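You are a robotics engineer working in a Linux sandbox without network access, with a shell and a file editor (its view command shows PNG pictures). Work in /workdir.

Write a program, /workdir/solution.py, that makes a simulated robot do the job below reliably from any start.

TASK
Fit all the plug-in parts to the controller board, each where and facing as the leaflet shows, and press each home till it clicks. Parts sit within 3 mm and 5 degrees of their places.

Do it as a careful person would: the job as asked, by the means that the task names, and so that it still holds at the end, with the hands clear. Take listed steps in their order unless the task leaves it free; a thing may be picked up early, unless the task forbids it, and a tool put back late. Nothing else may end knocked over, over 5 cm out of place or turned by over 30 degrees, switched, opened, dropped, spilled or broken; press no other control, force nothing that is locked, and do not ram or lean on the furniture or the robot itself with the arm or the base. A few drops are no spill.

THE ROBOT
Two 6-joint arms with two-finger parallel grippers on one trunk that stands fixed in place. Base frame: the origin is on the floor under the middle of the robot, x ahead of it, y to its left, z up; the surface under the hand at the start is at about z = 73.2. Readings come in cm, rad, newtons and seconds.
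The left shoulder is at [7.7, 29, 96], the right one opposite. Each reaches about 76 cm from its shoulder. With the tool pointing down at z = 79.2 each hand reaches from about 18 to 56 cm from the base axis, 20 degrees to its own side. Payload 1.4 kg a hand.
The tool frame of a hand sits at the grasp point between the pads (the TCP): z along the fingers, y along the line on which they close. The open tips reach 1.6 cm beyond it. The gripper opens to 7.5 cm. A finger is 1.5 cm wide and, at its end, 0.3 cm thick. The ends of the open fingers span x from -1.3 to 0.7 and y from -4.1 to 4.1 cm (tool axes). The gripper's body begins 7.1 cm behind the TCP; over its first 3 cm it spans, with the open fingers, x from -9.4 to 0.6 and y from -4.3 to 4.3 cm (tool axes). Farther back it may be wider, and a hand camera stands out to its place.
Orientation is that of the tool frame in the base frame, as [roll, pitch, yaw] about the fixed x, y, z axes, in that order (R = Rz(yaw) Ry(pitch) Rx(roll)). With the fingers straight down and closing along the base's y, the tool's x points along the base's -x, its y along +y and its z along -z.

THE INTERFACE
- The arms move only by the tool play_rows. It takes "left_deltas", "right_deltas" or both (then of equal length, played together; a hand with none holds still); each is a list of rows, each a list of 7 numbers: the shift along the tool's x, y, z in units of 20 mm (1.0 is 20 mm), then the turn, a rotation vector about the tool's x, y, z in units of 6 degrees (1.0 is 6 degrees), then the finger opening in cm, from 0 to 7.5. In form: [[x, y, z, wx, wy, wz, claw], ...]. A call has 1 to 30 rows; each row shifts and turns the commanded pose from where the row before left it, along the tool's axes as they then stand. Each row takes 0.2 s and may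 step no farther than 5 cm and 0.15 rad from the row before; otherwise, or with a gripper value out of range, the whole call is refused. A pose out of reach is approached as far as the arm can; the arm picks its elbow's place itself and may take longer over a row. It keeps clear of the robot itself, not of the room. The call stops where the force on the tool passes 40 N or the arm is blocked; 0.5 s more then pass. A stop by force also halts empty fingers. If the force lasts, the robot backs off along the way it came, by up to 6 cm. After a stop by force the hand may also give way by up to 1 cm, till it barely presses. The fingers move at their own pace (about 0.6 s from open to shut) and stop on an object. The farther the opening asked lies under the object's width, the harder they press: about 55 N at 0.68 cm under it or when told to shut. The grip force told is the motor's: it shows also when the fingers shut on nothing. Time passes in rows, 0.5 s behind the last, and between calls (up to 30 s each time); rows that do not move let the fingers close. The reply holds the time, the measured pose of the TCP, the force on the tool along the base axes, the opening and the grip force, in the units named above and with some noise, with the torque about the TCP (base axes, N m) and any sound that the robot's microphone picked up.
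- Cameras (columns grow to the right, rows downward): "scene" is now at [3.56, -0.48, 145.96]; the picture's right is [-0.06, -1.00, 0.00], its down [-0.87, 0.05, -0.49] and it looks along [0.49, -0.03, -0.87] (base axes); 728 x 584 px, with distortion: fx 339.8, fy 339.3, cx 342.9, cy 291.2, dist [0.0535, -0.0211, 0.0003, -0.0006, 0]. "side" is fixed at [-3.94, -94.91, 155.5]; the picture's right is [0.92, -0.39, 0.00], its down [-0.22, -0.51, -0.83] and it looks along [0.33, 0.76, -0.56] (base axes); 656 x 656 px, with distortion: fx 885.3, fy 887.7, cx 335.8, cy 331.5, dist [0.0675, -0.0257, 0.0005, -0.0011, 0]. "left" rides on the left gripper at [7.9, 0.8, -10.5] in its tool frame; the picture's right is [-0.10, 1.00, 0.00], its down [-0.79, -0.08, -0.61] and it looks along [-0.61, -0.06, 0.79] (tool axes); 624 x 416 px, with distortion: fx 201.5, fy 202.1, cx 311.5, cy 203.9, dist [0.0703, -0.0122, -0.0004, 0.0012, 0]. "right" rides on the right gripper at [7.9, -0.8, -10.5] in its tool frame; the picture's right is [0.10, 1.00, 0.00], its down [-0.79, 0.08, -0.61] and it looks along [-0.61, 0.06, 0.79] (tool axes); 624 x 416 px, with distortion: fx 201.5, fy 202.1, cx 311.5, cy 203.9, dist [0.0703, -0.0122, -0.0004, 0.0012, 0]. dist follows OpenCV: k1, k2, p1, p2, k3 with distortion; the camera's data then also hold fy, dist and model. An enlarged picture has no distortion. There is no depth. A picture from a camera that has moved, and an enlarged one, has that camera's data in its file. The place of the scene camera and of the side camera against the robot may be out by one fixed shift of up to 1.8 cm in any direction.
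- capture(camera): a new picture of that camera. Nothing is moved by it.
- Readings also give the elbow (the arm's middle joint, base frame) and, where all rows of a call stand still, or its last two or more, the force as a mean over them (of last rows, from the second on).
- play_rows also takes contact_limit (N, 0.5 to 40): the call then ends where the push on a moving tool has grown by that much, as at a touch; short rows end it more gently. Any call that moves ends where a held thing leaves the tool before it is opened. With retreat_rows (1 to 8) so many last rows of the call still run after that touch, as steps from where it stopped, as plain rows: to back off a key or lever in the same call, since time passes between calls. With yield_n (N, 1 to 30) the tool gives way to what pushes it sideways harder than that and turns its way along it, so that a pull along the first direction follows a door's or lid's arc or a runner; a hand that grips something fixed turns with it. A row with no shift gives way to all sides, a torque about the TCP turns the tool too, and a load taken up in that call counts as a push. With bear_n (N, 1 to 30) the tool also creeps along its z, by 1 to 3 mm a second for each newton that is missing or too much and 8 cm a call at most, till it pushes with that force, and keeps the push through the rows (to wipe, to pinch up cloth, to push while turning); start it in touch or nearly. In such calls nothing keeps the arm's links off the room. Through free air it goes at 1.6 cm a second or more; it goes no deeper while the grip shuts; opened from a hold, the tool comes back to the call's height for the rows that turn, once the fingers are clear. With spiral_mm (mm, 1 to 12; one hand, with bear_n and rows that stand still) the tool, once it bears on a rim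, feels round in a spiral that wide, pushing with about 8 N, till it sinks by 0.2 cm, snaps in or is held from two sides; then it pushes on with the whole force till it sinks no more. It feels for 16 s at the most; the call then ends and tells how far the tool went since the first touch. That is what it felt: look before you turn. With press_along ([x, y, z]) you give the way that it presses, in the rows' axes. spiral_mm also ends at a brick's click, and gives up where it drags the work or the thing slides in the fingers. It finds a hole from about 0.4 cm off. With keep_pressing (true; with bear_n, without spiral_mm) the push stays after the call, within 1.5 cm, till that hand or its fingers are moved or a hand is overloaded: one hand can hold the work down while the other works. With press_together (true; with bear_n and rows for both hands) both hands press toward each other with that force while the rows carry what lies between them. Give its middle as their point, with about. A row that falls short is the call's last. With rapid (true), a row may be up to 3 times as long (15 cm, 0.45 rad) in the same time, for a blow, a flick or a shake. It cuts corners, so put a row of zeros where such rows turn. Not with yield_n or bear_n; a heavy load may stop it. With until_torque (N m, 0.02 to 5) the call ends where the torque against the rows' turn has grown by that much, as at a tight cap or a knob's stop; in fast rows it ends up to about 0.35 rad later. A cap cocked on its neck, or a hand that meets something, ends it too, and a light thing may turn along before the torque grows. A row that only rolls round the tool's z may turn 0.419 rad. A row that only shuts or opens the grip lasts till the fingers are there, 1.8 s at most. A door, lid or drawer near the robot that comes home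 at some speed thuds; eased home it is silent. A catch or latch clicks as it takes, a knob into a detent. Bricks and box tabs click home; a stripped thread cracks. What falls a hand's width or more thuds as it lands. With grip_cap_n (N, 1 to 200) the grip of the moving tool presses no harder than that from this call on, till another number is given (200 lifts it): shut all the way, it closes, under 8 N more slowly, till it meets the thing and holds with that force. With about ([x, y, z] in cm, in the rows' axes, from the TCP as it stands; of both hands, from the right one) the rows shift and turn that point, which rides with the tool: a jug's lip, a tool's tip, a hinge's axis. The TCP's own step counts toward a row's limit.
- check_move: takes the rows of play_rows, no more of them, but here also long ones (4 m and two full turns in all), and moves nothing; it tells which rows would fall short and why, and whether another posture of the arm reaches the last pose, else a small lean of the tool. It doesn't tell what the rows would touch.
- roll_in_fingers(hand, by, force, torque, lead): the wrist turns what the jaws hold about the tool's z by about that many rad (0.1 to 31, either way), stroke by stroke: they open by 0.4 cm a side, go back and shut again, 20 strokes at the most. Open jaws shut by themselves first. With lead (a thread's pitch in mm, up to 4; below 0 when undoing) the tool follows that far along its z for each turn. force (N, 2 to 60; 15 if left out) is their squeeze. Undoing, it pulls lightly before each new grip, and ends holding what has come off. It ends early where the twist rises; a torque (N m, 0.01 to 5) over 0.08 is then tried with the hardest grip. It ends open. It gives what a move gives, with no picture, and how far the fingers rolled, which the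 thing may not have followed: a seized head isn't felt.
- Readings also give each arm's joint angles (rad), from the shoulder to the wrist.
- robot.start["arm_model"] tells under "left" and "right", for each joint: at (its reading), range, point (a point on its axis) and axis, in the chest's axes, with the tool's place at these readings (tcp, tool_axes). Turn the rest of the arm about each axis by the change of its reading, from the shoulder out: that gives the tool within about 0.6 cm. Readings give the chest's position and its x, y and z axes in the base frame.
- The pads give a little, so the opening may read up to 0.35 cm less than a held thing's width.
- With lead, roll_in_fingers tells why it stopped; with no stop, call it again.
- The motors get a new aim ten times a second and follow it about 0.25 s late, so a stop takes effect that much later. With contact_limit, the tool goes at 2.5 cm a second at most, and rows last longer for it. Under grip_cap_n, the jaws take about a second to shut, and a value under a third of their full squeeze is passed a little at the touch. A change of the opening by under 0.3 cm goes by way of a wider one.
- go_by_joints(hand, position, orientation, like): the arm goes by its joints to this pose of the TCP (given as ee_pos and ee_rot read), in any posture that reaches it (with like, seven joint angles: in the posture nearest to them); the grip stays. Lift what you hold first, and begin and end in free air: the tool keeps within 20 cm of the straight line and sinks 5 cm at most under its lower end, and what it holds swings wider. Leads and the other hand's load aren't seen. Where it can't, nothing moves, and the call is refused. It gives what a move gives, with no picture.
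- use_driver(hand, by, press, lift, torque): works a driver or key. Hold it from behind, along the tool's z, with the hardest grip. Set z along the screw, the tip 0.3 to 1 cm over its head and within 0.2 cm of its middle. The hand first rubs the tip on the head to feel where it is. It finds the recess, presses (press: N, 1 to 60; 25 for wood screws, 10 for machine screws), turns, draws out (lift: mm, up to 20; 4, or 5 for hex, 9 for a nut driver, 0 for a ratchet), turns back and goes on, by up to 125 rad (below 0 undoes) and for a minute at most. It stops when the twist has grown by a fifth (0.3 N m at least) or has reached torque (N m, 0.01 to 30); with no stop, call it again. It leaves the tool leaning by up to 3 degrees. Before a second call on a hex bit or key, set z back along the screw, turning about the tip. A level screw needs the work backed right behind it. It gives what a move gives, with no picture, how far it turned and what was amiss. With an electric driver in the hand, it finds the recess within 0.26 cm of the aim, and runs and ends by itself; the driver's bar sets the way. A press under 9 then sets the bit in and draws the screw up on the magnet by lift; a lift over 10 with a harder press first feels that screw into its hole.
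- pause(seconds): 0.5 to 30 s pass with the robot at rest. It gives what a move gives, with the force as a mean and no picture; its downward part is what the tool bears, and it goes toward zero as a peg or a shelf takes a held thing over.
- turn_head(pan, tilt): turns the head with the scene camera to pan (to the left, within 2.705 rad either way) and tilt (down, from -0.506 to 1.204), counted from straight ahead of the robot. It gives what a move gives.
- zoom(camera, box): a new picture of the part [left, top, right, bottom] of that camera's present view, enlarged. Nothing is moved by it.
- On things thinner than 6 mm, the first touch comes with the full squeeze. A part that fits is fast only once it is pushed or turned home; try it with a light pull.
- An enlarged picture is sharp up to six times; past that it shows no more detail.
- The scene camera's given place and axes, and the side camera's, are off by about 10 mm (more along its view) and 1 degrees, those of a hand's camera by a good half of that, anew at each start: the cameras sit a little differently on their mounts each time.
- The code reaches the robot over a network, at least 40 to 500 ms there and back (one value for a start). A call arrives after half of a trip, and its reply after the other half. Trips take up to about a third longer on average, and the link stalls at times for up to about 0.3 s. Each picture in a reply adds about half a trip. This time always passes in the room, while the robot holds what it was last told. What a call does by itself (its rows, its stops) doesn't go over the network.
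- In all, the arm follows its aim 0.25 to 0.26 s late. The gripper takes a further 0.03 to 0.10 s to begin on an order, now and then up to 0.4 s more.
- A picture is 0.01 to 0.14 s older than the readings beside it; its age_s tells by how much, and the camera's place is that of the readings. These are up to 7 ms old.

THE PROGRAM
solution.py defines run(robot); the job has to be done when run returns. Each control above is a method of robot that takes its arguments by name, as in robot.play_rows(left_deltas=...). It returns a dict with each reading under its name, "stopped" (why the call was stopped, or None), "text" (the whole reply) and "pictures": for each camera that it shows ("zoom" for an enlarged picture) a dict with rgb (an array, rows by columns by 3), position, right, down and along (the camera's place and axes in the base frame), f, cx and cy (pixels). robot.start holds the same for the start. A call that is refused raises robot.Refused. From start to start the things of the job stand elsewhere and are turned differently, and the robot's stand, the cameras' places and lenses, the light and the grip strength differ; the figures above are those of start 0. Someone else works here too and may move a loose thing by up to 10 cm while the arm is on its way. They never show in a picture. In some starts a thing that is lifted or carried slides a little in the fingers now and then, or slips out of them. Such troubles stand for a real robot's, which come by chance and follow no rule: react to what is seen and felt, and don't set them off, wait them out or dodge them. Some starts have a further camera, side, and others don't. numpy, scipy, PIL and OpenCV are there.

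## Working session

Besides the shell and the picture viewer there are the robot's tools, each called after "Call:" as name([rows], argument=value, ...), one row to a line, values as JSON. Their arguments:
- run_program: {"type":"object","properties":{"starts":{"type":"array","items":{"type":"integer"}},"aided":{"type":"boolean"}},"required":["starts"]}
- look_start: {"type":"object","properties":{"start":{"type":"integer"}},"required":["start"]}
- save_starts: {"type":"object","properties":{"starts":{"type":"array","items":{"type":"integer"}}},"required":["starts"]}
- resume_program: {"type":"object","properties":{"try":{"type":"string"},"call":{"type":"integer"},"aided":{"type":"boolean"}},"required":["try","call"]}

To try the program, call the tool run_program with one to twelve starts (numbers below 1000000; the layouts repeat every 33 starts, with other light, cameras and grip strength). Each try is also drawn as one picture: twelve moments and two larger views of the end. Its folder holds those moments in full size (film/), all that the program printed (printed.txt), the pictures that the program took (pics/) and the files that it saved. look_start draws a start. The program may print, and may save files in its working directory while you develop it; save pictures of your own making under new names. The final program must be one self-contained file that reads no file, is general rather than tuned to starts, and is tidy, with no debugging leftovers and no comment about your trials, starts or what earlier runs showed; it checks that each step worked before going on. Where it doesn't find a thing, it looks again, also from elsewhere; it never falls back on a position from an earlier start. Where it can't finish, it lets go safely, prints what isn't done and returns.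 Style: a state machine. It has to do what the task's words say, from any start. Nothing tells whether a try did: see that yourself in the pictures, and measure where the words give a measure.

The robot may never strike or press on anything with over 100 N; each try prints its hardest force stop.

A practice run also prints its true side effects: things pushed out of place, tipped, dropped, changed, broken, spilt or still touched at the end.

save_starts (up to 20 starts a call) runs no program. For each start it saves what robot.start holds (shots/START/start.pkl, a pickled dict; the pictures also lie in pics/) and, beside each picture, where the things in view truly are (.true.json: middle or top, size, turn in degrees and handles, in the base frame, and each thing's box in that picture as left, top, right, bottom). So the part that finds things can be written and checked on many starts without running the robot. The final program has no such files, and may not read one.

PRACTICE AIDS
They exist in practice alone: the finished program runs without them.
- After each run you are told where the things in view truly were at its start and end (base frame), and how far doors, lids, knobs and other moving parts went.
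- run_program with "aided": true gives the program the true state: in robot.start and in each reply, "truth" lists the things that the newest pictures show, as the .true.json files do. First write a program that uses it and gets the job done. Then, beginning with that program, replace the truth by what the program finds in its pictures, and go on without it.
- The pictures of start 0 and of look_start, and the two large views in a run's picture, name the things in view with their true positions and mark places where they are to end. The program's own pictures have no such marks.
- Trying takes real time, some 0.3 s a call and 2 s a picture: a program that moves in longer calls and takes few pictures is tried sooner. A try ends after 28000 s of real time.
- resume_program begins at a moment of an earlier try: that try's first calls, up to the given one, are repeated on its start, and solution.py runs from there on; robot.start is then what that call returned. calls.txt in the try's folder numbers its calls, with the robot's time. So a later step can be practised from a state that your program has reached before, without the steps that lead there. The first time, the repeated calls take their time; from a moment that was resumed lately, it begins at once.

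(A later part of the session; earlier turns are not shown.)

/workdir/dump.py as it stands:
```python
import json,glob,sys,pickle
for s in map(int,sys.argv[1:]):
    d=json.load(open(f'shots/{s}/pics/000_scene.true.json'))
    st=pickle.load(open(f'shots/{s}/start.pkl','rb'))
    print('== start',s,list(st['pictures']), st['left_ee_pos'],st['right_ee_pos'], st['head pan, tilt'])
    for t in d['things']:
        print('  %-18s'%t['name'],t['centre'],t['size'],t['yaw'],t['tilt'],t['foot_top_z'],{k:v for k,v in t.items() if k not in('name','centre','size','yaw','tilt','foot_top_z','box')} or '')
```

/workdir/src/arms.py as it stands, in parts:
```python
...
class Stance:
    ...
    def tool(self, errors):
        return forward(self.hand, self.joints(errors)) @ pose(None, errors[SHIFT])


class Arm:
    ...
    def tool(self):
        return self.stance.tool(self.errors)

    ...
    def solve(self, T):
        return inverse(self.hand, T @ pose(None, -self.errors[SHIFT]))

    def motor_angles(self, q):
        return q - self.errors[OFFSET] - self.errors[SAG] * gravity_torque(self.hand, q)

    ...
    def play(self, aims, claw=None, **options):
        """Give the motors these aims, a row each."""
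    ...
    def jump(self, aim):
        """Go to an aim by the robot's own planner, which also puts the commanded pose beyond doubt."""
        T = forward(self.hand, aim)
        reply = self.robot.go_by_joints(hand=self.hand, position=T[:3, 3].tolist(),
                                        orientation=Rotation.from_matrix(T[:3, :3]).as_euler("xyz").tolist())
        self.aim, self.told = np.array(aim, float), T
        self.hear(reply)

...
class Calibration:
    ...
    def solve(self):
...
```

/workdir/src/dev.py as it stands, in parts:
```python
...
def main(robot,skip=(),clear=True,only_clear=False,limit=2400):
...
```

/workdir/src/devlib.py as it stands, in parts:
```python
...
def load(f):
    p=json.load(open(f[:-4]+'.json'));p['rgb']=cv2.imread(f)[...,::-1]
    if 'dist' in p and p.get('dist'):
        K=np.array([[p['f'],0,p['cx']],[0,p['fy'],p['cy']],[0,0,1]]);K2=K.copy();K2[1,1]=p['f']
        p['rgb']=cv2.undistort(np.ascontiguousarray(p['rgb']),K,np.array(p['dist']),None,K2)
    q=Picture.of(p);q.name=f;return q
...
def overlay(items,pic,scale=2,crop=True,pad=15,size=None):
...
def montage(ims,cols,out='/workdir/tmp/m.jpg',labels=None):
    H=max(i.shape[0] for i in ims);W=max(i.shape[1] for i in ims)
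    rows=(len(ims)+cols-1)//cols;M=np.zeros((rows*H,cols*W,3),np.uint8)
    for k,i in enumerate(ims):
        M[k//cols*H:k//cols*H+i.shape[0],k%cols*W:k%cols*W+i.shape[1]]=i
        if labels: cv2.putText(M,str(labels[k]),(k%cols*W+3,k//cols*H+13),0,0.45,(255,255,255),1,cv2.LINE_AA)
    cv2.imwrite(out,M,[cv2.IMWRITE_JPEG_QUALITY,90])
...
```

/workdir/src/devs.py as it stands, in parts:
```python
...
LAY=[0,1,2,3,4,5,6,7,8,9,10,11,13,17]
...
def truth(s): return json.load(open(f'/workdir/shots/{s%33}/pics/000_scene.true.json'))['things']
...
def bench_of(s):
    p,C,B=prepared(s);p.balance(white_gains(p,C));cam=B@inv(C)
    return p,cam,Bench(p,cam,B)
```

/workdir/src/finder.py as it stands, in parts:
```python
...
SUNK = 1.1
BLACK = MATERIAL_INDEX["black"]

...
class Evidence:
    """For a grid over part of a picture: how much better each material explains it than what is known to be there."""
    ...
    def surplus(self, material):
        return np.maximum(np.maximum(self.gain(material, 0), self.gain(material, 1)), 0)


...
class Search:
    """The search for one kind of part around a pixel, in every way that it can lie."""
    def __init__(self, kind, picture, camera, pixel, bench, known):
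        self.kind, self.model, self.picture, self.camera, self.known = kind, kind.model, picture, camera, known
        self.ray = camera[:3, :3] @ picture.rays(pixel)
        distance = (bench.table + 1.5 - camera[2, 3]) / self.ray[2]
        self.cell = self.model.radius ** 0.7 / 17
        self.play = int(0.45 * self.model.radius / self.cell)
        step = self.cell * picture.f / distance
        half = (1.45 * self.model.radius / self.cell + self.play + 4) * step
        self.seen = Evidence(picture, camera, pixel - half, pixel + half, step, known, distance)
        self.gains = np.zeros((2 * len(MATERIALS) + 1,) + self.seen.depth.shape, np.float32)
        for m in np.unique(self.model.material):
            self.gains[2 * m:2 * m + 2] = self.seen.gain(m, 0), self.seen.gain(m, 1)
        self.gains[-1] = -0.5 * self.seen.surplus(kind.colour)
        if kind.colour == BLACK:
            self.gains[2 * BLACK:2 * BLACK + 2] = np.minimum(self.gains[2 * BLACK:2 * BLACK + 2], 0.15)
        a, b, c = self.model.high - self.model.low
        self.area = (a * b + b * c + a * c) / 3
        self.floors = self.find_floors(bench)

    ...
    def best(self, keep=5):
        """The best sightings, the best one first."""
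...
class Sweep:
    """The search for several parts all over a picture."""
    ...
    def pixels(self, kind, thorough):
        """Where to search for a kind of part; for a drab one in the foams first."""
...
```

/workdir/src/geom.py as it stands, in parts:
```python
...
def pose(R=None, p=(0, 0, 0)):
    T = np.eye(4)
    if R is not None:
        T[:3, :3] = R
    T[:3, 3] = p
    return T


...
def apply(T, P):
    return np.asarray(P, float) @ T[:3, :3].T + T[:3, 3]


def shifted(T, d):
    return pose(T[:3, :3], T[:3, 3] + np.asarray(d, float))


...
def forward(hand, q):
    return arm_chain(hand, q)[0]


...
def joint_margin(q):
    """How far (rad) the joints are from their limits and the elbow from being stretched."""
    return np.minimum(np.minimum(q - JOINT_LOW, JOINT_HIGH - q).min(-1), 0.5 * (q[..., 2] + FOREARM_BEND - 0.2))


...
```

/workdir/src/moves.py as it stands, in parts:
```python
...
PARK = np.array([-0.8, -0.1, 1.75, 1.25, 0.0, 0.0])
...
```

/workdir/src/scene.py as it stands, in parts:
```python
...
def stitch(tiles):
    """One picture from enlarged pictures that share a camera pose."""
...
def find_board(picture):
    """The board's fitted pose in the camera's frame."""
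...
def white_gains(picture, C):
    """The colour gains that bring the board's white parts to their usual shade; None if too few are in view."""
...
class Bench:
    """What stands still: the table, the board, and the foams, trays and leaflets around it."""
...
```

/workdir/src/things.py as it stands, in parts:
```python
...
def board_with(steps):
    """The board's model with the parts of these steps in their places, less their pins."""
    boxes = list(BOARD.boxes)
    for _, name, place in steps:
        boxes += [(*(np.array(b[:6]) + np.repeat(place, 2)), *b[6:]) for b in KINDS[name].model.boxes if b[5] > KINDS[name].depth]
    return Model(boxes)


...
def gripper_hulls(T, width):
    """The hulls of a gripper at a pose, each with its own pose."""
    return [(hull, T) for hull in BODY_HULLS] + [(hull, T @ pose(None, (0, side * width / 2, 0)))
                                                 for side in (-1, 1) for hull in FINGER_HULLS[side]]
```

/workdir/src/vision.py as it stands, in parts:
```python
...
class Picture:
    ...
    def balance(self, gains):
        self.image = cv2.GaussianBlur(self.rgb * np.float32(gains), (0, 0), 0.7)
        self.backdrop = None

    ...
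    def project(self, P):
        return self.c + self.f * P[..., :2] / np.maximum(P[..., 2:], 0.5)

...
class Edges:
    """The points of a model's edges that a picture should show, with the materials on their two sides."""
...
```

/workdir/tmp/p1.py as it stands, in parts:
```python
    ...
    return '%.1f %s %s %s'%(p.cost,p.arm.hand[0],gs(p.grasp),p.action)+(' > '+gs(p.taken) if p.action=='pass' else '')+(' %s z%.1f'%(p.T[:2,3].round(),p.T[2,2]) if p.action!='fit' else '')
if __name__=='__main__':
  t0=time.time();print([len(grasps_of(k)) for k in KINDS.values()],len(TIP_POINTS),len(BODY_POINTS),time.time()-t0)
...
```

```bash
cd /workdir; cat > build.py <<'EOF'
"""Concatenates src into one self-contained file: python build.py [out]"""
import sys,re
out=sys.argv[1] if len(sys.argv)>1 else 'solution.py'
parts=[]
for name in 'geom vision things arms scene finder plan moves job'.split():
    text=open('/workdir/src/%s.py'%name).read()
    text=re.sub(r'^from \w+ import \*\n+','',text)
    parts.append(text.strip('\n'))
open(out,'w').write('\n\n\n'.join(parts)+'\n')
EOF
cat > mkdev.sh <<'EOF'
#!/bin/sh
# usage: mkdev.sh "args of dev.main"
cat > /workdir/solution.py <<EOT
import sys
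sys.path.insert(0,'/workdir/src')
import dev
def run(robot):
    dev.main(robot,$1)
EOT
EOF
chmod +x mkdev.sh; python build.py tmp/built.py; python -c "import sys; sys.path.insert(0,'tmp'); import built"; cat src/devlib.py src/devs.py; grep -v extra runs/023_start27/printed.txt | sed -n '/^\[2[5-9][0-9]/,$p' | cut -c1-200 | head -150
```

```text
from vision import *
import json,glob,pickle,os
np.set_printoptions(precision=3,suppress=True,linewidth=170)
def load(f):
    p=json.load(open(f[:-4]+'.json'));p['rgb']=cv2.imread(f)[...,::-1]
    if 'dist' in p and p.get('dist'):
        K=np.array([[p['f'],0,p['cx']],[0,p['fy'],p['cy']],[0,0,1]]);K2=K.copy();K2[1,1]=p['f']
        p['rgb']=cv2.undistort(np.ascontiguousarray(p['rgb']),K,np.array(p['dist']),None,K2)
    q=Picture.of(p);q.name=f;return q
def logpics(run):
    L=[e for e in pickle.load(open(run+'/log.pkl','rb')) if e['reply']['pictures']]
    F=sorted(f for f in glob.glob(run+'/pics/*.png') if not os.path.basename(f).startswith('000'))
    assert len(L)==len(F),(len(L),len(F))
    return list(zip(L,F))
def overlay(items,pic,scale=2,crop=True,pad=15,size=None):
    pts=[]
    for m,C in items:
        e=Edges(m,pic,C,2.5);pts.append(pic.project(apply(C,e.P)))
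    uv=np.vstack(pts)
    if crop and len(uv):
        lo=np.maximum(uv.min(0)-pad,0).astype(int);hi=np.minimum(uv.max(0)+pad,pic.size).astype(int)
    else: lo=np.zeros(2,int);hi=pic.size
    if size: scale=size/max(hi-lo)
    im=cv2.resize(pic.rgb[lo[1]:hi[1],lo[0]:hi[0],::-1],None,fx=scale,fy=scale,interpolation=cv2.INTER_CUBIC)
    im=(255*(im/255.)**0.8).astype(np.uint8)
    for k,p in enumerate(pts):
        for q in ((p-lo+.5)*scale-.5): cv2.circle(im,(int(q[0]*16),int(q[1]*16)),10,[(0,255,255),(255,0,255),(255,255,0),(0,0,255)][k%4],-1,cv2.LINE_AA,4)
    return im
def montage(ims,cols,out='/workdir/tmp/m.jpg',labels=None):
    H=max(i.shape[0] for i in ims);W=max(i.shape[1] for i in ims)
    rows=(len(ims)+cols-1)//cols;M=np.zeros((rows*H,cols*W,3),np.uint8)
    for k,i in enumerate(ims):
        M[k//cols*H:k//cols*H+i.shape[0],k%cols*W:k%cols*W+i.shape[1]]=i
        if labels: cv2.putText(M,str(labels[k]),(k%cols*W+3,k//cols*H+13),0,0.45,(255,255,255),1,cv2.LINE_AA)
    cv2.imwrite(out,M,[cv2.IMWRITE_JPEG_QUALITY,90])
def param_fit(make,th,sig,pics,Cs,reaches=(4,3,2,2,2,2),pixels=3.):
    """joint fit of model parameters and poses"""
    names=[k for k in th if sig.get(k,sig['*'])>0];th=dict(th);th0=dict(th);Cs=list(Cs);n=len(names)
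    for reach in reaches:
        m=make(th);ms=[make({**th,k:th[k]+1e-3}) for k in names]
        data=[]
        for p,C in zip(pics,Cs):
            e=Edges(m,p,C,pixels);data.append((e,e.search(p,C,reach),np.array([(mm.points(e.box,e.place)-e.P)/1e-3 for mm in ms])))
        d=np.zeros(n)
        for it in range(3):
            N=n+6*len(pics);H=np.zeros((N,N));b=np.zeros(N);rs=[]
            for i,(p,(e,(found,normal,clear),dP)) in enumerate(zip(pics,data)):
                C=Cs[i];miss,J=edge_system(p,apply(C,e.P+np.tensordot(d,dP,1)),found,normal,apply(C,m.centre))
                Jt=np.einsum('kc,nkc->kn',J[:,3:]@C[:3,:3],dP);JJ=np.hstack([Jt,J]);w=e.weight*clear/(1+(miss/max(.7,reach*.35))**2)**2
                ix=np.r_[np.arange(n),n+6*i+np.arange(6)];H[np.ix_(ix,ix)]+=JJ.T@(JJ*w[:,None]);b[ix]+=JJ.T@(miss*w);rs.append(np.sqrt(np.sum(w*miss**2)/w.sum()))
            for j,k in enumerate(names):
                s=sig.get(k,sig['*']);H[j,j]+=1/s**2;b[j]+=(th0[k]-th[k]-d[j])/s**2
            H[np.arange(n,N),np.arange(n,N)]+=1
            x=np.linalg.solve(H,b);d+=x[:n]
            for i in range(len(pics)): Cs[i]=shifted(turned(Cs[i],x[n+6*i:n+6*i+3],apply(Cs[i],m.centre)),x[n+6*i+3:n+6*i+6])
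        for j,k in enumerate(names): th[k]+=d[j]
    sd=np.sqrt(np.diag(np.linalg.inv(H)))[:n]
    print(' '.join('%s=%.3f(%d)'%(k,th[k],1000*s) for k,s in zip(names,sd)));print('rms',np.array(rs).round(2))
    return th,Cs
from devlib import *
from scene import *
def survey_dir(s):
    return sorted(glob.glob(f'/workdir/runs/006_start{s}')+glob.glob(f'/workdir/runs/022_start{s}'))[0]
LAY=[0,1,2,3,4,5,6,7,8,9,10,11,13,17]
def mosaic(s): return stitch([load(f) for f in sorted(glob.glob(survey_dir(s)+'/pics/*zoom.png'))])
def truth(s): return json.load(open(f'/workdir/shots/{s%33}/pics/000_scene.true.json'))['things']
def prepared(s):
    fn=f'/workdir/tmp/sv{s}.pkl'
    if not os.path.exists(fn):
        p=mosaic(s);f=find_board(p);pickle.dump((p.rgb,p.f,p.c,p.T,f.T),open(fn,'wb'))
    rgb,f,c,T,C=pickle.load(open(fn,'rb'))
    card=[t for t in truth(s) if t['name']=='memory card'][0]['centre']
    B=pose(rz(-np.pi/2),[card[0]-7.3,card[1]-29.0,75.26])
    return Picture(rgb,f,*c,T),C,B
def bench_of(s):
    p,C,B=prepared(s);p.balance(white_gains(p,C));cam=B@inv(C)
    return p,cam,Bench(p,cam,B)
[286 t330 r248] press relay
   push -14.0 [ 1.  1. 10.] 
   push -19.0 [ 0. -0. 16.] 
   push -24.0 [-0.  0. 22.] 
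   push -29.0 [ 2.  2. 25.] 
   push -34.0 [ 3.  2. 28.] 
   #292 hold 0.51 w1.47 [-0.1 -0.1  0. ] [ 0.    0.   -0.01]
   #292 board 0.26 [ 0.2  0.1 -0.2] [-0.04 -0.43 -0.07]
TROUBLE the board is hidden
[292 t337 r253] recover relay
[298 t346 r258] look_around relay
[308 t351 r267] find_parts relay
    relay [31.3 -4.7 74.9] tilt 0 yaw 46 score 1.40
    card None
    green plug [60.2 -6.9 74.2] tilt 1 yaw 78 score 1.64
    orange plug [ 60.4 -13.8  74.2] tilt 0 yaw -51 score 1.31
    grey plug [ 34.8 -32.9  74.2] tilt 0 yaw -118 score 1.47
    red fuse [ 60.4 -21.9  73.4] tilt 87 yaw -109 score 1.56
    green fuse [ 40.  -40.7  73.4] tilt 88 yaw 22 score 1.75
    bridge [ 60.  -33.4  75.2] tilt 3 yaw 68 score 1.34
[308 t351 r271] choose 
[308 t351 r271] approach relay
   plan 0.8 r x+15- tip[0.0, -0.03, 2.19] fit
   #310 locate 1.39 [1.  1.1 0.1] [-0.31  0.22  0.01]
   plan 0.8 r x+15- tip[0.0, -0.03, 2.19] fit
[310 t361 r275] grasp relay
   reach 1 calls [0.16 0.15 0.09]
   reach 2 calls [ 0.04  0.09 -0.03]
[314 t367 r277] lift relay
[315 t368 r278] inspect relay
   #316 hold 0.60 w1.44 [-0.1  1.  -0. ] [ 0.02 -0.   -0.03]
   next 0.5 r x+15- tip[0.0, -0.03, 2.15] fit
[316 t368 r279] align relay
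   #318 hold 0.60 w1.44 [-0.4  0.1 -0.1] [ 0.01  0.   -0.01]
   #318 board 0.71 [-0.1  0.   0.1] [ 0.07 -0.07  0.09]
      off [0.1  0.01 1.41] [0.2 0.4 0. ] F [-1. -0.  1.]
   reach 2 calls [-0.15  0.   -0.15]
   creep True 1
   #324 hold 0.60 w1.43 [ 0.1 -0.1 -0.1] [-0.  0. -0.]
   #324 board 0.69 [-0.1  0.2 -0.1] [ 0.17  0.03 -0.03]
      off [-0.04  0.35  0.01] [0.5 0.  0.3] F [5. 2. 8.]
   reach 4 calls [ 0.08 -0.12  0.25]
   creep False 6
   #338 hold 0.60 w1.43 [ 0.1  0.  -0.1] [0. 0. 0.]
   #338 board 0.70 [-0.  -0.2  0.1] [-0.15 -0.01  0.02]
      off [ 0.01 -0.07 -0.02] [-0.  -0.4  0.4] F [-0.  0.  2.]
[338 t391 r296] press relay
   push -14.0 [ 2.  2. 11.] 
   push -19.0 [-2. -0. 14.] 
   #341 play_rows STOP None HEARD snap
   push -24.0 [-1. -2. 19.] snap
   #342 hold 0.60 w1.43 [ 0.1 -0.2  0.1] [-0. -0. -0.]
   #342 board 0.68 [ 0.1  0.1 -0.2] [ 0.1  -0.1  -0.09]
      off [ 0.02 -0.05 -0.87] [ 0.2 -0.5  0.3] F [-1. -2. 19.]
   push -1.0 [-0. -0.  2.] 
[346 t400 r301] verify relay
   #347 board 0.72 [-0.1  0.   0.3] [-0.05  0.18  0.09]
Fitted the relay (HEAT).
[347 t400 r302] choose 
[347 t400 r302] look_around relay
[357 t404 r312] find_parts relay
    card None
    green plug [60.2 -6.9 74.2] tilt 1 yaw 78 score 1.64
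    orange plug [ 60.4 -13.8  74.2] tilt 0 yaw -51 score 1.31
    grey plug [ 34.8 -32.9  74.2] tilt 0 yaw -118 score 1.47
    red fuse [ 60.4 -21.9  73.4] tilt 87 yaw -109 score 1.56
    green fuse [ 40.  -40.7  73.4] tilt 88 yaw 22 score 1.75
    bridge [ 60.  -33.4  75.2] tilt 3 yaw 68 score 1.34
[357 t404 r315] choose 
[357 t404 r315] look_around relay
[366 t412 r325] find_parts relay
    card None
    green plug [60.2 -6.9 74.2] tilt 1 yaw 78 score 1.64
    orange plug [ 60.4 -13.8  74.2] tilt 0 yaw -51 score 1.31
    grey plug [ 34.8 -32.9  74.2] tilt 0 yaw -118 score 1.47
    red fuse [ 60.4 -21.9  73.4] tilt 87 yaw -109 score 1.56
    green fuse [ 40.  -40.7  73.4] tilt 88 yaw 22 score 1.75
    bridge [ 60.  -33.4  75.2] tilt 3 yaw 68 score 1.34
[366 t412 r328] choose 
[366 t412 r328] look_around relay
[375 t418 r338] find_parts relay
    card None
    green plug [60.2 -6.9 74.2] tilt 1 yaw 78 score 1.64
    orange plug [ 60.4 -13.8  74.2] tilt 0 yaw -51 score 1.31
    grey plug [ 34.8 -32.9  74.2] tilt 0 yaw -118 score 1.47
    red fuse [ 60.4 -21.9  73.4] tilt 87 yaw -109 score 1.56
    green fuse [ 40.  -40.7  73.4] tilt 88 yaw 22 score 1.75
    bridge [ 60.  -33.4  75.2] tilt 3 yaw 68 score 1.34
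[375 t418 r342] choose 
[375 t418 r342] look_around relay



real 352 cpu 62 sim 427 calls 384 {'go_by_joints': 1, 'turn_head': 8, 'zoom': 73, 'play_rows': 209} fitted [0, 1, 2, 3, 4, 5] ['292:the board is hidden']
```

```bash
cd /workdir; grep -v extra runs/023_start27/printed.txt | sed -n '/^\[1[3-9][0-9]/,/^\[286/p' | cut -c1-160 | head -150; cat tmp/d8.py; python dump.py 27 | head -40
```

```text
[130 t163 r129] align blue driver
   #132 hold 0.84 w0.99 [-0. -0.  0.] [-0.01  0.    0.02]
   #132 board 0.67 [-0.2  0.  -0.1] [ 0.15 -0.13  0.06]
      off [1.14 0.27 0.77] [-0.9 -0.5 -1.2] F [-0. -0.  2.]
   reach 4 calls [ 0.5  -0.26  0.44]
   creep True 5
   #144 hold 0.84 w0.99 [-0.1  0.  -0. ] [ 0.01 -0.   -0.01]
   #144 board 0.68 [-0.  -0.1  0. ] [ 0.06  0.04 -0.01]
      off [-0.01 -0.03 -0.12] [0.  0.  0.1] F [4. 2. 6.]
[144 t177 r141] press blue driver
   push -14.0 [ 2.  0. 10.] 
   push -19.0 [-0. -0. 13.] 
   #147 play_rows STOP None HEARD snap
   push -24.0 [-1.  0. 18.] snap
   #148 hold 0.84 w0.99 [-0.2  0.1  0. ] [ 0.01  0.   -0.01]
   #148 board 0.67 [ 0.2  0.1 -0.1] [-0.07 -0.06  0.01]
      off [-0.01  0.03 -0.65] [0.1 0.2 0.1] F [-1.  0. 18.]
   push -1.0 [-8. -6. -4.] 
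[152 t186 r147] verify blue driver
   #153 board 0.67 [-0.3  0.   0.1] [0.01 0.16 0.  ]
Fitted the blue driver (Z).
[153 t186 r148] choose 
[153 t186 r148] approach purple driver
   plan 2.0 l x+30- tip[0.15, 0.05, 1.5] fit
   #156 locate 1.25 [-0.2  0.1  0.3] [ 0.55 -0.21  0.02]
   plan 2.1 l x+30- tip[0.15, 0.05, 1.5] fit
[156 t191 r150] grasp purple driver
   reach 2 calls [ 0.16  0.09 -0.  ]
   reach 4 calls [-0.2  -0.18 -0.09]
[163 t200 r155] lift purple driver
[164 t201 r156] inspect purple driver
   #165 hold 0.78 w0.95 [0.  0.9 0.1] [-0.13 -0.    0.05]
   next 1.2 l x+30- tip[0.15, 0.08, 1.62] fit
[165 t201 r156] align purple driver
   #167 hold 0.78 w0.95 [-0.1  0.4  0.1] [-0.03 -0.01  0.05]
   #167 board 0.70 [ 0.   0.4 -0.4] [-0.05  0.31  0.29]
      off [ 0.32 -0.73  1.16] [ 0.1 -0.4 -0.9] F [-3.  3.  0.]
   reach 4 calls [ 0.07  0.2  -0.02]
   creep False 6
   #180 hold 0.78 w0.95 [ 0.  -0.3 -0.1] [ 0.01  0.   -0.02]
   #180 board 0.69 [-0.1 -0.1  0.1] [-0.09  0.12 -0.03]
      off [ 0.03  0.01 -0.  ] [ 0.4 -0.5  0.2] F [ 0. -0.  4.]
[180 t216 r167] press purple driver
   push -14.0 [-1.  1. 12.] 
   #182 play_rows STOP None HEARD snap
   push -19.0 [-4.  4. 16.] snap
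   #183 hold 0.78 w0.95 [ 0.1  0.2 -0.1] [ 0.   -0.   -0.01]
   #183 board 0.69 [ 0.1 -0.1  0.2] [ 0.09  0.04 -0.1 ]
      off [ 0.04 -0.07 -0.58] [-0.2 -0.5  0.2] F [-4.  4. 16.]
   push -1.0 [ 4. -4.  4.] 
[187 t224 r172] verify purple driver
   #188 board 0.71 [ 0.   0.  -0.3] [ 0.02 -0.23  0.07]
Fitted the purple driver (E).
[188 t224 r173] choose 
[188 t224 r173] approach processor
   plan 1.2 l y-15+ tip[0.1, 0.0, 1.25] fit
   #190 locate 1.25 [0.3 0.4 0.1] [ 0.17  0.17 -0.17]
   plan 1.2 l y-15+ tip[0.1, 0.0, 1.25] fit
[190 t227 r177] grasp processor
   reach 1 calls [0.13 0.09 0.18]
   reach 2 calls [ 0.1  -0.08 -0.03]
[194 t234 r181] lift processor
[195 t236 r182] inspect processor
   #196 hold 0.64 w1.59 [ 0.  -0.5  0.6] [-0.05 -0.02 -0.05]
   next 0.7 l y-15+ tip[0.04, 0.02, 1.28] fit
[196 t236 r183] align processor
   #198 hold 0.64 w1.59 [0.1 0.1 0. ] [ 0.   -0.    0.01]
   #198 board 0.62 [-0.2  0.1 -0. ] [0.06 0.28 0.08]
      off [-0.1  -0.22  0.86] [-0.5  0.4 -0.4] F [-0.  1.  2.]
   reach 1 calls [-0.09 -0.14 -0.01]
   creep True 4
   #206 hold 0.64 w1.59 [-0.1 -0.  -0. ] [-0.    0.   -0.01]
   #206 board 0.65 [-0.   0.1  0.1] [ 0.03 -0.03 -0.04]
      off [ 0.02 -0.02 -0.11] [-0.   0.3  0.2] F [ 0. -0.  5.]
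[206 t247 r191] press processor
   push -14.0 [-0. -2.  9.] 
   push -19.0 [ 2. -1. 16.] 
   #209 play_rows STOP None HEARD snap
   push -24.0 [ 1. -0. 20.] snap
   #210 hold 0.64 w1.59 [ 0.   0.1 -0.1] [ 0.    0.   -0.01]
   #210 board 0.64 [ 0.1 -0.1  0.1] [-0.08  0.14 -0.1 ]
      off [ 0.16 -0.01 -0.69] [0.2 0.2 0.1] F [ 1. -0. 20.]
   push -1.0 [ 3. -3.  2.] 
[214 t256 r197] verify processor
   #215 board 0.61 [ 0.   0.2 -0.2] [ 0.08 -0.29  0.1 ]
Fitted the processor (CPU).
[215 t256 r198] choose 
[215 t256 r198] approach relay
   plan 0.8 r x+15- tip[0.0, -0.03, 2.19] fit
   #218 locate 1.46 [ 1.   0.8 -0.1] [-0.32  0.23 -0.1 ]
   plan 0.9 r x+15- tip[0.0, -0.03, 2.19] fit
[218 t262 r202] grasp relay
   reach 3 calls [-0.01  0.04 -0.11]
   reach 4 calls [0.01 0.11 0.07]
[226 t271 r206] lift relay
[227 t273 r206] inspect relay
   #228 hold 0.51 w1.47 [ 0.2 -0.7  0.2] [-0.04  0.06 -0.03]
   next 0.5 r x+15- tip[0.06, -0.12, 2.35] fit
[228 t273 r207] align relay
   #230 hold 0.51 w1.47 [-0.4  0.2  0.1] [-0.    0.01 -0.  ]
   #230 board 0.73 [-0.2  0.   0.2] [ 0.09 -0.03  0.12]
      off [0.16 0.01 1.55] [-0.   0.3 -0.1] F [-6. -4. -1.]
   reach 3 calls [-0.04 -0.11 -0.1 ]
   creep True 2
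   #238 hold 0.51 w1.47 [ 0.2 -0.  -0.1] [-0. -0.  0.]
   #238 board 0.71 [-0.   0.2 -0.2] [ 0.12 -0.06 -0.05]
      off [ 0.17  0.01 -0.31] [-0.1 -0.5  0.5] F [1. 1. 5.]
   reach 1 calls [ 0.02 -0.16 -0.01]
   creep False 6
   #249 hold 0.51 w1.47 [-0.1 -0.1  0. ] [ 0. -0. -0.]
   #249 board 0.71 [-0.  -0.1  0.1] [-0.05  0.02  0.01]
      off [ 0.06 -0.29 -0.33] [-0.8 -0.2  0. ] F [0. 1. 3.]
   reach 1 calls [ 0.16 -0.19  0.04]
   creep False 6
   #260 hold 0.51 w1.47 [-0.   0.1 -0. ] [-0.01  0.    0.01]
   #260 board 0.70 [ 0. -0.  0.] [-0.09  0.03  0.02]
      off [ 0.05 -0.11 -0.34] [-0.4 -0.3  0. ] F [3. 2. 4.]
   reach 2 calls [-0.05  0.13  0.11]
   creep False 6
   #272 hold 0.51 w1.47 [ 0.2 -0.1 -0.1] [ 0.   -0.   -0.01]
   #272 board 0.71 [-0. -0.  0.] [-0.03  0.01  0.04]
      off [ 0.21 -0.21 -0.3 ] [-0.3 -0.6  0.1] F [ 0. -0.  5.]
   reach 4 calls [ 0.15 -0.05  0.04]
   creep False 6
   #286 hold 0.51 w1.47 [-0.1  0.1  0. ] [0. 0. 0.]
   #286 board 0.70 [ 0.   0.1 -0. ] [ 0.07 -0.03 -0.06]
      off [ 0.03  0.05 -0.31] [-0.1  0.1 -0. ] F [2. 0. 5.]
[286 t330 r248] press relay
import sys,time;sys.path.insert(0,'/workdir/src')
from devs import *
from finder import *
ims=[]
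for s in (2,3,5,9,11,17):
    p,cam,b=bench_of(s);t=[t for t in truth(s) if t['name']=='memory card'][0];k=KINDS['card']
    px=p.project(apply(inv(cam),t['centre']));S=Search(k,p,cam,px,b,b.things);r=S.best(4)[0]
    print(s,r.areas,r.edges,apply(r.T,k.model.centre)-t['centre'],r.T[2,2])
    ev=Evidence(p,cam,px-150,px+150,3,b.things,85)
    ims+=[cv2.resize(np.clip(ev.rgb[...,::-1],0,255).astype(np.uint8),(200,200))]+[cv2.resize(np.repeat(np.clip(255*ev.surplus(MATERIAL_INDEX[m]),0,255).astype(np.uint8)[...,None],3,2),(200,200)) for m in ('white','black')]
montage(ims,6)
== start 27 ['scene', 'right', 'left', 'side'] [30.14, 13.85, 95.71] [30.4, -13.88, 95.77] [-0.03, 1.052]
  stepper driver     [51.9, 13.8, 74.3] [1.5, 2.0, 2.3] 131.0 0 [73.2, 75.5] 
  stepper driver     [29.1, 27.4, 74.3] [1.5, 2.0, 2.3] -157.0 0 [73.2, 75.5] 
  stepper driver     [59.6, 19.4, 74.3] [1.5, 2.0, 2.3] -125.0 0 [73.2, 75.5] 
  stepper driver     [60.5, 10.2, 74.3] [1.5, 2.0, 2.3] -80.0 0 [73.2, 75.5] 
  processor module   [33.9, 14.8, 74.1] [5.1, 2.1, 1.8] 29.0 0 [73.2, 75.0] 
  relay              [35.4, -4.1, 74.9] [1.6, 2.3, 3.4] 49.0 0 [73.2, 76.6] 
  memory card        [54.8, 28.0, 75.0] [2.4, 0.2, 3.2] -90.0 2 [73.4, 76.6] 
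  terminal plug      [59.9, -5.7, 74.2] [2.1, 1.5, 2.1] 78.0 0 [73.2, 75.3] 
  terminal plug      [60.2, -12.6, 74.2] [1.6, 1.5, 2.1] -50.0 0 [73.2, 75.3] 
  terminal plug      [35.0, -32.1, 74.2] [1.1, 1.5, 2.1] -116.0 0 [73.2, 75.3] 
  flat fuse          [60.5, -20.7, 73.4] [1.9, 0.5, 1.9] -108.0 87 [73.1, 73.7] 
  flat fuse          [40.3, -39.8, 73.4] [1.9, 0.5, 1.9] 21.0 95 [73.0, 73.8] 
  fan bridge         [60.3, -32.3, 75.2] [15.4, 4.4, 4.1] 69.0 1 [73.0, 77.3] 
  nozzle pack        [47.5, 44.5, 74.1] [5.6, 3.8, 1.8] -170.0 0 [73.2, 75.0] 
```

```bash
cd /workdir; ls runs/023_start27/pics | head -8; ls runs/023_start27/pics | wc -l; head -5 runs/023_start27/calls.txt | cut -c1-200; cat > view.py <<'EOF'
"""view.py run out.jpg size cols n1 n2 ... : overlays of hand pictures (prefix r: raw, w: whole)"""
import sys;sys.path.insert(0,'/workdir/src')
from devlib import *
import job
from job import *
run=glob.glob('/workdir/runs/%s*'%sys.argv[1])[0];size=int(sys.argv[3]);cols=int(sys.argv[4])
L=pickle.load(open(run+'/log.pkl','rb'));log={e['n']:e for e in L['log']}
def picture_of(run,n):
    F=sorted(f for f in glob.glob(run+'/pics/*.png') if not os.path.basename(f).startswith('000'))
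    calls=[l.split()[:3] for l in open(run+'/calls.txt')]
    ns=[int(c[0].strip('.:')) for c in calls if len(c)>1 and any(w.startswith(('zoom','capture')) for w in c[1:])]
    return load(F[ns.index(n)])
if __name__=='__main__':
    ims=[]
    for a in sys.argv[5:]:
        n=int(a.lstrip('rw'));e=log[n];p=picture_of(run,n);items=[]
        if e['kind']:
            m=KINDS[e['kind']].model
            if 'C2' in e: items.append((m,e['C2']))
            elif e.get('found') is not None: items.append((m,inv(e['camera'])@e['found']))
            elif e.get('got') is not None: items.append((m,e['got']))
            elif e['T'] is not None: items.append((m,inv(e['camera'])@e['T']))
        if 'w' in a or not items: lo=np.zeros(2,int);hi=p.size
        else:
            uv=p.project(apply(items[0][1],m.outline));c=(uv.min(0)+uv.max(0))/2;h=np.ptp(uv,axis=0).max()*0.85
            lo=np.maximum(c-h,0).astype(int);hi=np.minimum(c+h,p.size).astype(int)
        if 'board' in e: items.append((board_with([STEPS[k] for k in e['fitted']]),e['board']))
        s=size/max(hi-lo)
        im=cv2.resize(p.rgb[lo[1]:hi[1],lo[0]:hi[0],::-1],None,fx=s,fy=s,interpolation=cv2.INTER_CUBIC)
        hulls=gripper_hulls(inv(e['mount']),e['width']);p.blockers=hulls[:1]+hulls[3:]
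        if 'r' not in a:
            for k,(m,C) in enumerate(items):
                E=Edges(m,p,C,3);p.blockers.append((m,C))
                for q in (p.project(apply(C,E.P))-lo+.5)*s-.5: cv2.circle(im,(int(q[0]*16),int(q[1]*16)),12,[(0,255,255),(255,0,255)][k],-1,cv2.LINE_AA,4)
        ims.append(im)
    montage(ims,cols,'/workdir/tmp/'+sys.argv[2],sys.argv[5:])
EOF
python view.py 023 m.jpg 480 3 218 228 238 r238 324 338
```

```text
000_left.json
000_left.png
000_right.json
000_right.png
000_scene.json
000_scene.png
000_side.json
000_side.png
220
1 1.7 s go_by_joints
2 3.3 s go_by_joints
3 4.4 s turn_head
4 4.5 s zoom
5 4.7 s zoomTraceback (most recent call last):
  File "/workdir/view.py", line 16, in <module>
    n=int(a.lstrip('rw'));e=log[n];p=picture_of(run,n);items=[]
                                     ~~~~~~~~~~^^^^^^^
  File "/workdir/view.py", line 12, in picture_of
    return load(F[ns.index(n)])
                  ~~~~~~~~^^^
ValueError: 218 is not in list
```

```bash
cd /workdir; sed -i "s/calls=\[l.split()\[:3\]/calls=[l.split()[:4]/" view.py; python view.py 023 m.jpg 480 3 218 228 238 r238 324 338
```

```text
(no output)
```

View /workdir/tmp/m.jpg

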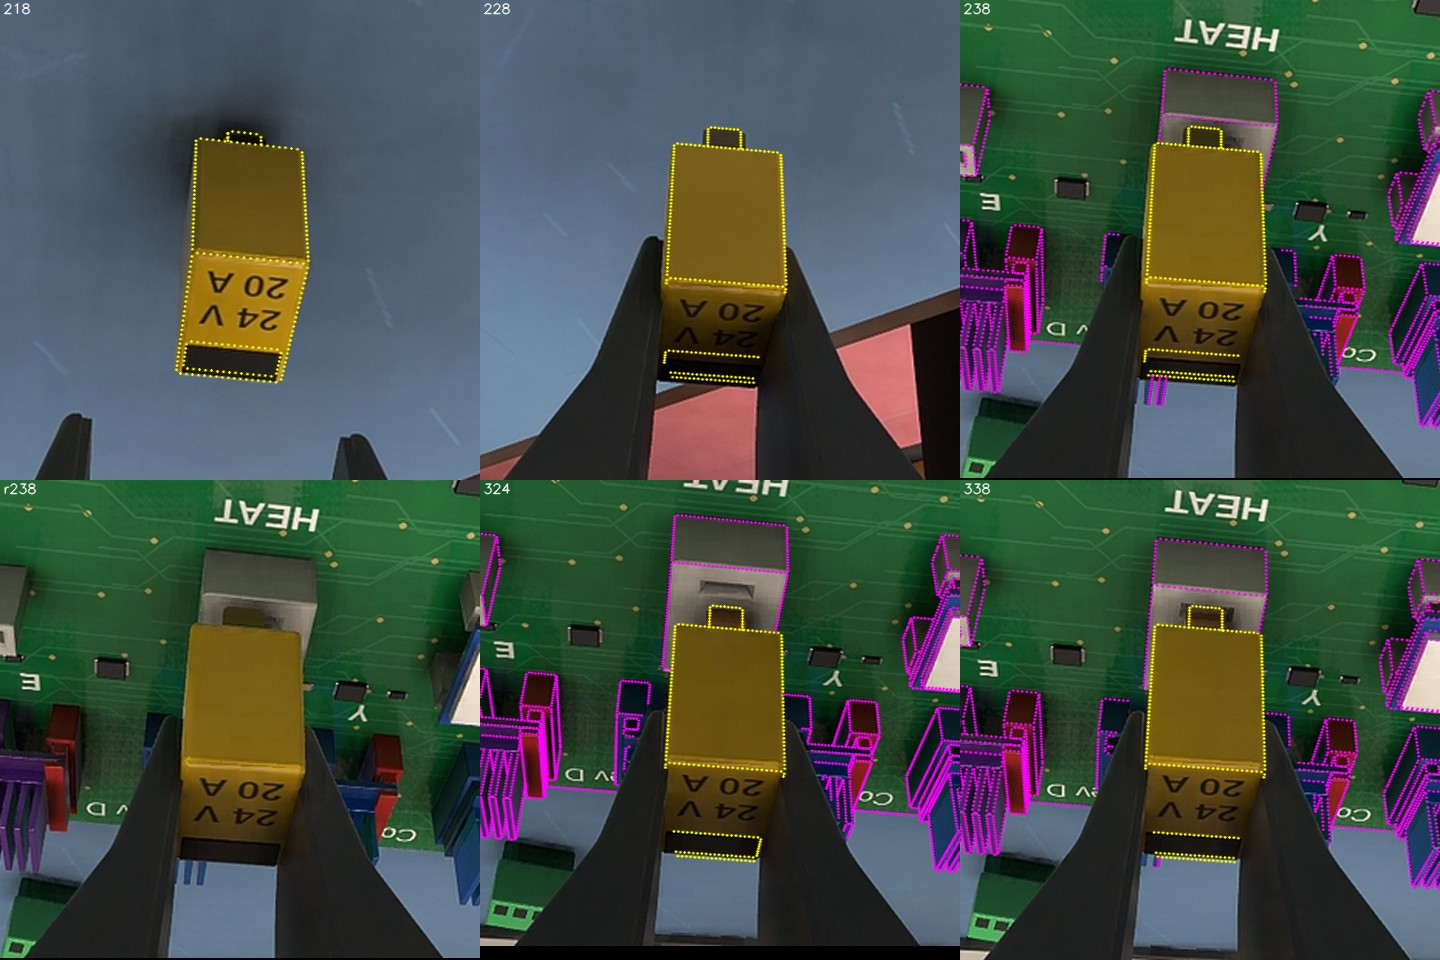

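```bash
cd /workdir; cat > tmp/d9.py <<'EOF'
import sys,time;sys.path.insert(0,'/workdir/src')
from devs import *
from finder import *
F=sorted(glob.glob('/workdir/runs/023_start27/pics/*zoom.png'))[:8]
p=stitch([load(f) for f in F]);f=find_board(p);p.balance(white_gains(p,f.T))
L=pickle.load(open('/workdir/runs/023_start27/log.pkl','rb'));B=L['bench'].board.T;cam=B@inv(f.T);b=Bench(p,cam,B)
print(B[:3,3],[ (t.T[:3,3],t.model.high) for t in b.foams])
k=KINDS['card'];c=apply(B,[-29.0,7.3,-0.26]);px=p.project(apply(inv(cam),c));print(px,p.size)
sw=Sweep(p,cam,b,[],85.)
print(list(sw.pixels(k,False)),list(sw.pixels(k,True)))
S=Search(k,p,cam,px,b,b.things)
for r in S.best(4): print(r.areas,r.edges,apply(r.T,k.model.centre)-c,r.T[2,2])
ev=Evidence(p,cam,px-150,px+150,3,b.things,85)
ims=[cv2.resize(np.clip(ev.rgb[...,::-1],0,255).astype(np.uint8),(400,400))]+[cv2.resize(np.repeat(np.clip(255*ev.surplus(MATERIAL_INDEX[m]),0,255).astype(np.uint8)[...,None],3,2),(400,400)) for m in ('white','black')]
montage(ims,3)
EOF
python tmp/d9.py
```

```text
[47.852 -1.955 75.253] [(array([49.7  , 23.   , 73.193]), array([8.814, 8.302, 1.5  ])), (array([ 48.897, -27.023,  73.193]), array([8.835, 8.302, 1.5  ]))]
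[733.124 363.8  ] [2713 1131]
[array([732., 357.]), array([1824.,  237.]), array([2100.,  765.]), array([903., 927.])] [array([954., 750.]), array([1842.,  246.]), array([939., 717.]), array([1962.,  714.])]
-0.2720519407627343 0.6976272370537775 [-0.762 -0.037  0.971] -0.2521958350653652
-0.25650608179652956 0.6576096643910461 [-0.764 -0.303  0.972] 0.24973851903748306
-0.25211337157240343 0.6069963330802152 [-0.903 -0.038  0.97 ] -0.26394049287678795
-0.25211337157240343 0.6069962866359166 [-0.903 -0.038  0.97 ] 0.26394050424174686
-1.6288130069808624 0.2303973498019289 [-0.68   0.509 -0.198] -0.00036399979693447663
-1.564044986878795 0.14086546610396167 [-0.587  0.558 -0.195] -5.1674005487783513e-05
-1.7928269431265462 0.16947607150604926 [-0.664  0.519 -0.195] 4.510223374329102e-05
-1.7928269431265462 0.16947602351758267 [-0.664  0.519 -0.195] -4.510351797601786e-05
```

View /workdir/tmp/m.jpg

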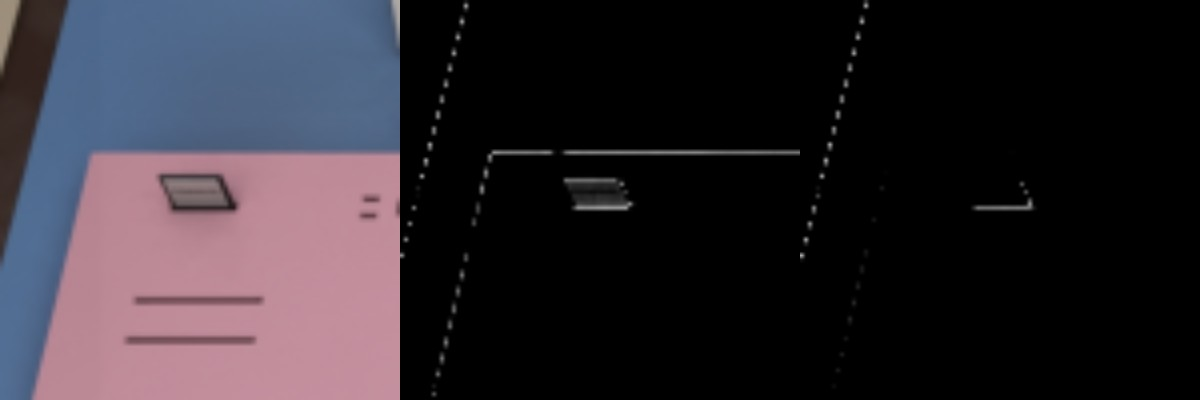

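```bash
cd /workdir; cat tmp/d4.py; python - <<'EOF'
import re
s=open('src/devs.py').read()
s=s.replace("""    return sorted(glob.glob(f'/workdir/runs/006_start{s}')+glob.glob(f'/workdir/runs/022_start{s}'))[0]""",
"""    return (sorted(glob.glob(f'/workdir/runs/006_start{s}')+glob.glob(f'/workdir/runs/022_start{s}')) or [d for d in sorted(glob.glob(f'/workdir/runs/*_start{s}')) if int(d.split('/')[-1][:3])>22])[0]""")
s=s.replace("""+'/pics/*zoom.png'))])""","""+'/pics/*zoom.png'))[:8]])""").replace("13,17]","13,17,27]")
open('src/devs.py','w').write(s)
s=open('src/finder.py').read()
s=s.replace("""            self.gains[2 * BLACK:2 * BLACK + 2] = np.minimum(self.gains[2 * BLACK:2 * BLACK + 2], 0.15)
""","""            self.gains[2 * BLACK:2 * BLACK + 2] = np.clip(self.gains[2 * BLACK:2 * BLACK + 2], -0.15, 0.15)
            self.gains[-1] = -0.25 * self.seen.surplus(BLACK) - 0.5 * self.seen.surplus(WHITE)
""").replace('BLACK = MATERIAL_INDEX["black"]','BLACK, WHITE = MATERIAL_INDEX["black"], MATERIAL_INDEX["white"]')
open('src/finder.py','w').write(s)
EOF
cat > tmp/d8.py <<'EOF'
import sys,time;sys.path.insert(0,'/workdir/src')
from devs import *
from finder import *
ims=[]
for s in LAY:
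    p,cam,b=bench_of(s);t=[t for t in truth(s) if t['name']=='memory card'][0];k=KINDS['card']
    px=p.project(apply(inv(cam),t['centre']));S=Search(k,p,cam,px-[0,6],b,b.things);r=S.best(4)[0]
    print(s,'%.2f %.2f'%(r.areas,r.edges),apply(r.T,k.model.centre)-t['centre'],'%.2f yaw %.0f'%(r.T[2,2],np.degrees(np.arctan2(r.T[1,0],r.T[0,0]))))
    ims.append(overlay([(k.model,inv(cam)@r.T)],p,size=200))
montage(ims,8,labels=LAY)
EOF
python tmp/d8.py
```

```text
import sys,time;sys.path.insert(0,'/workdir/src')
from devs import *
from finder import *
NAMES={'blue driver':'stepper driver','purple driver':'stepper driver','processor':'processor module','relay':'relay','card':'memory card','bridge':'fan bridge'}
def tname(k): return NAMES.get(k,'terminal plug' if 'plug' in k else 'flat fuse')
if __name__=='__main__':
  cv2.setNumThreads(1)
  ims=[];labels=[]
  for s in map(int,sys.argv[2:]):
    t0=time.time();p,cam,b=bench_of(s);tr=truth(s)
    parts=[Part(KINDS[k]) for _,k,_ in STEPS];sw=Sweep(p,cam,b,[],85);t1=time.time();miss=sw.find(parts);out=[]
    pickle.dump([q.T for q in parts],open(f'/workdir/tmp/found{s}.pkl','wb'))
    for th in parts:
        k=th.kind;name=k.name
        if th.T is None: print('  none',name);continue
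        t=min([t for t in tr if t['name']==tname(name)],key=lambda t:np.linalg.norm(th.middle-t['centre']))
        tilt=np.degrees(np.arccos(np.clip(th.T[2,2],-1,1)));yaw=np.degrees(np.arctan2(th.T[1,0],th.T[0,0]))
        d=th.middle-t['centre'];dy=wrap(np.radians(yaw-t['yaw'])*(2 if k.reversible else 1))*57.3/(2 if k.reversible else 1)
        bad=np.linalg.norm(d)>.9 or abs(tilt-t['tilt'])>12 or (abs(dy)>10 and abs(th.T[2,0])<.8)
        if bad: print('  %d %-13s %.2f'%(s,name,th.score),d.round(1),'tilt %.0f/%d dyaw %.0f'%(tilt,t['tilt'],dy))
        out.append('%.1f'%th.score)
        if bad or th.score<1.1: ims.append(overlay([(k.model,inv(cam)@th.T)],p,size=150,pad=14));labels.append('%d%s %s'%(s,'!'*int(bad),name))
    print(s,'%.1f %.1f s'%(t1-t0,time.time()-t1),*out,flush=True)
  if ims: montage(ims,8,out=sys.argv[1],labels=labels)
0 0.38 0.91 [-0.164 -0.055  0.192] 1.00 yaw -91
1 0.33 0.89 [-0.145 -0.064  0.192] 1.00 yaw -91
2 0.23 0.87 [-0.142 -0.08   0.195] 1.00 yaw -91
3 0.21 0.88 [-0.135 -0.06   0.19 ] 1.00 yaw -91
4 0.29 0.87 [-0.139 -0.065  0.188] 1.00 yaw -91
5 0.30 0.89 [-0.136 -0.064  0.193] 1.00 yaw -91
6 0.30 0.87 [-0.131 -0.061  0.194] 1.00 yaw -91
7 0.22 0.88 [-0.126 -0.032  0.196] 1.00 yaw -91
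8 0.42 0.87 [-0.141 -0.054  0.193] 1.00 yaw -91
9 0.46 0.92 [-0.161 -0.016  0.185] 1.00 yaw -91
10 0.30 0.88 [-0.119 -0.08   0.193] 1.00 yaw -91
11 0.20 0.88 [-0.148 -0.086  0.193] 1.00 yaw -91
13 0.40 0.88 [-0.134 -0.047  0.194] 1.00 yaw -91
17 0.23 0.92 [-0.148 -0.053  0.188] 1.00 yaw -91
27 0.11 0.88 [-0.151 -0.07   0.192] 1.00 yaw -91
```

View /workdir/tmp/m.jpg

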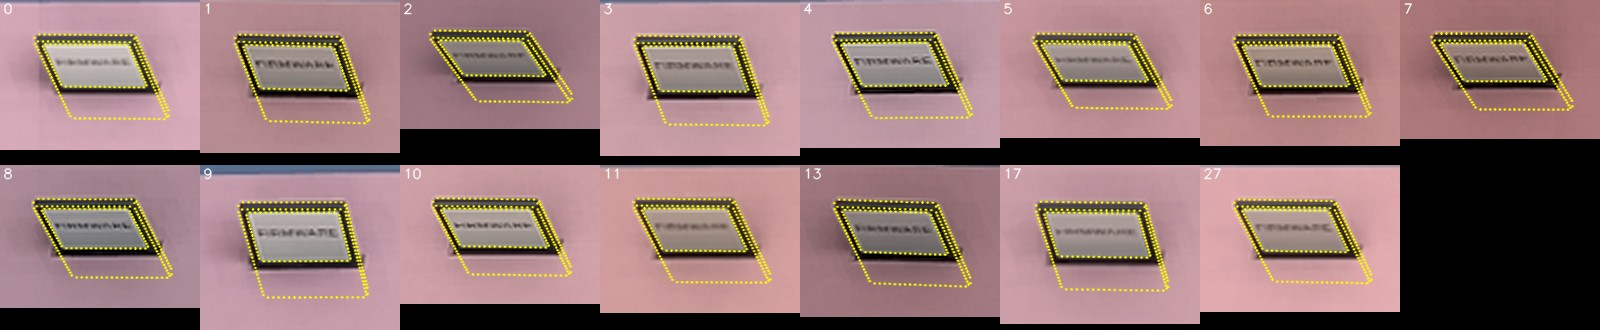

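```bash
cd /workdir; cat > solution.py <<'EOF'
import sys,pickle
sys.path.insert(0,'/workdir/src')
from job import *
def move(arm,path,pace,ease,rest):
    q, aims = arm.joints, []
    begin, lead = q, np.clip(arm.aim - arm.motor_angles(q), *(0.6 * arm.lag))
    for goal in path:
        A, B = forward(arm.hand, q), forward(arm.hand, goal)
        n = int(max(np.linalg.norm(B[:3, 3] - A[:3, 3]) / 4.5, np.abs(goal - q).max() / 0.2) / pace) + 1
        way = np.where(np.abs(goal - q) > 0.002, np.sign(goal - q), 0)
        lead = np.where(way == 0, lead, arm.lead(way))
        ss=[k/n for k in range(1,n+1)]
        if ease and goal is path[-1]: ss[-1:]=[1-s/n for s in ease]
        aims += [arm.motor_angles(q + (goal - q) * s) + lead for s in ss]
        begin, q = q, goal
    arm.play(aims+aims[-1:]*rest)
    return way,(q-begin),n
def run(robot):
    rng=np.random.default_rng(0);out=[]
    arms=[Arm(robot,h) for h in SIDE]
    for a in arms: a.jump(PARK)
    for arm in arms:
      for k in range(36):
        while True:
            T=pose(rz(rng.uniform(-1.2,1.2))@ry(math.pi-rng.uniform(-.1,.5)),(rng.uniform(30,52),SIDE[arm.hand]*rng.uniform(-8,25),rng.uniform(86,92)))
            if joint_margin(arm.solve(T))>.15 and joint_margin(arm.solve(shifted(T,(0,0,-4))))>.15: break
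        ease=[None,(.4,.1,0),(.55,.25,.08,0)][k%3]
        for kind,goal,pace in (('far',T,1.5),('down',shifted(T,(*rng.normal(0,.3,2),-3)),.5),('fix',None,1)):
            if goal is None: goal=shifted(arm.tool,rng.normal(0,.25,3))
            q=arm.solve(goal)
            way,d,n=move(arm,[q],pace,ease,1)
            r=dict(hand=arm.hand,kind=kind,ease=k%3,way=way,d=d,n=n,miss=arm.joints-q,lag=arm.aim-arm.stance.read,p=arm.tool[:3,3]-goal[:3,3],q=q)
            if kind!='fix' and k%2:
                arm.play([arm.aim]*3);r['miss2']=arm.joints-q;r['p2']=arm.tool[:3,3]-goal[:3,3]
            out.append(r)
      arm.jump(PARK)
    pickle.dump(out,open('moves.pkl','wb'))
EOF
```

```text
(no output)
```

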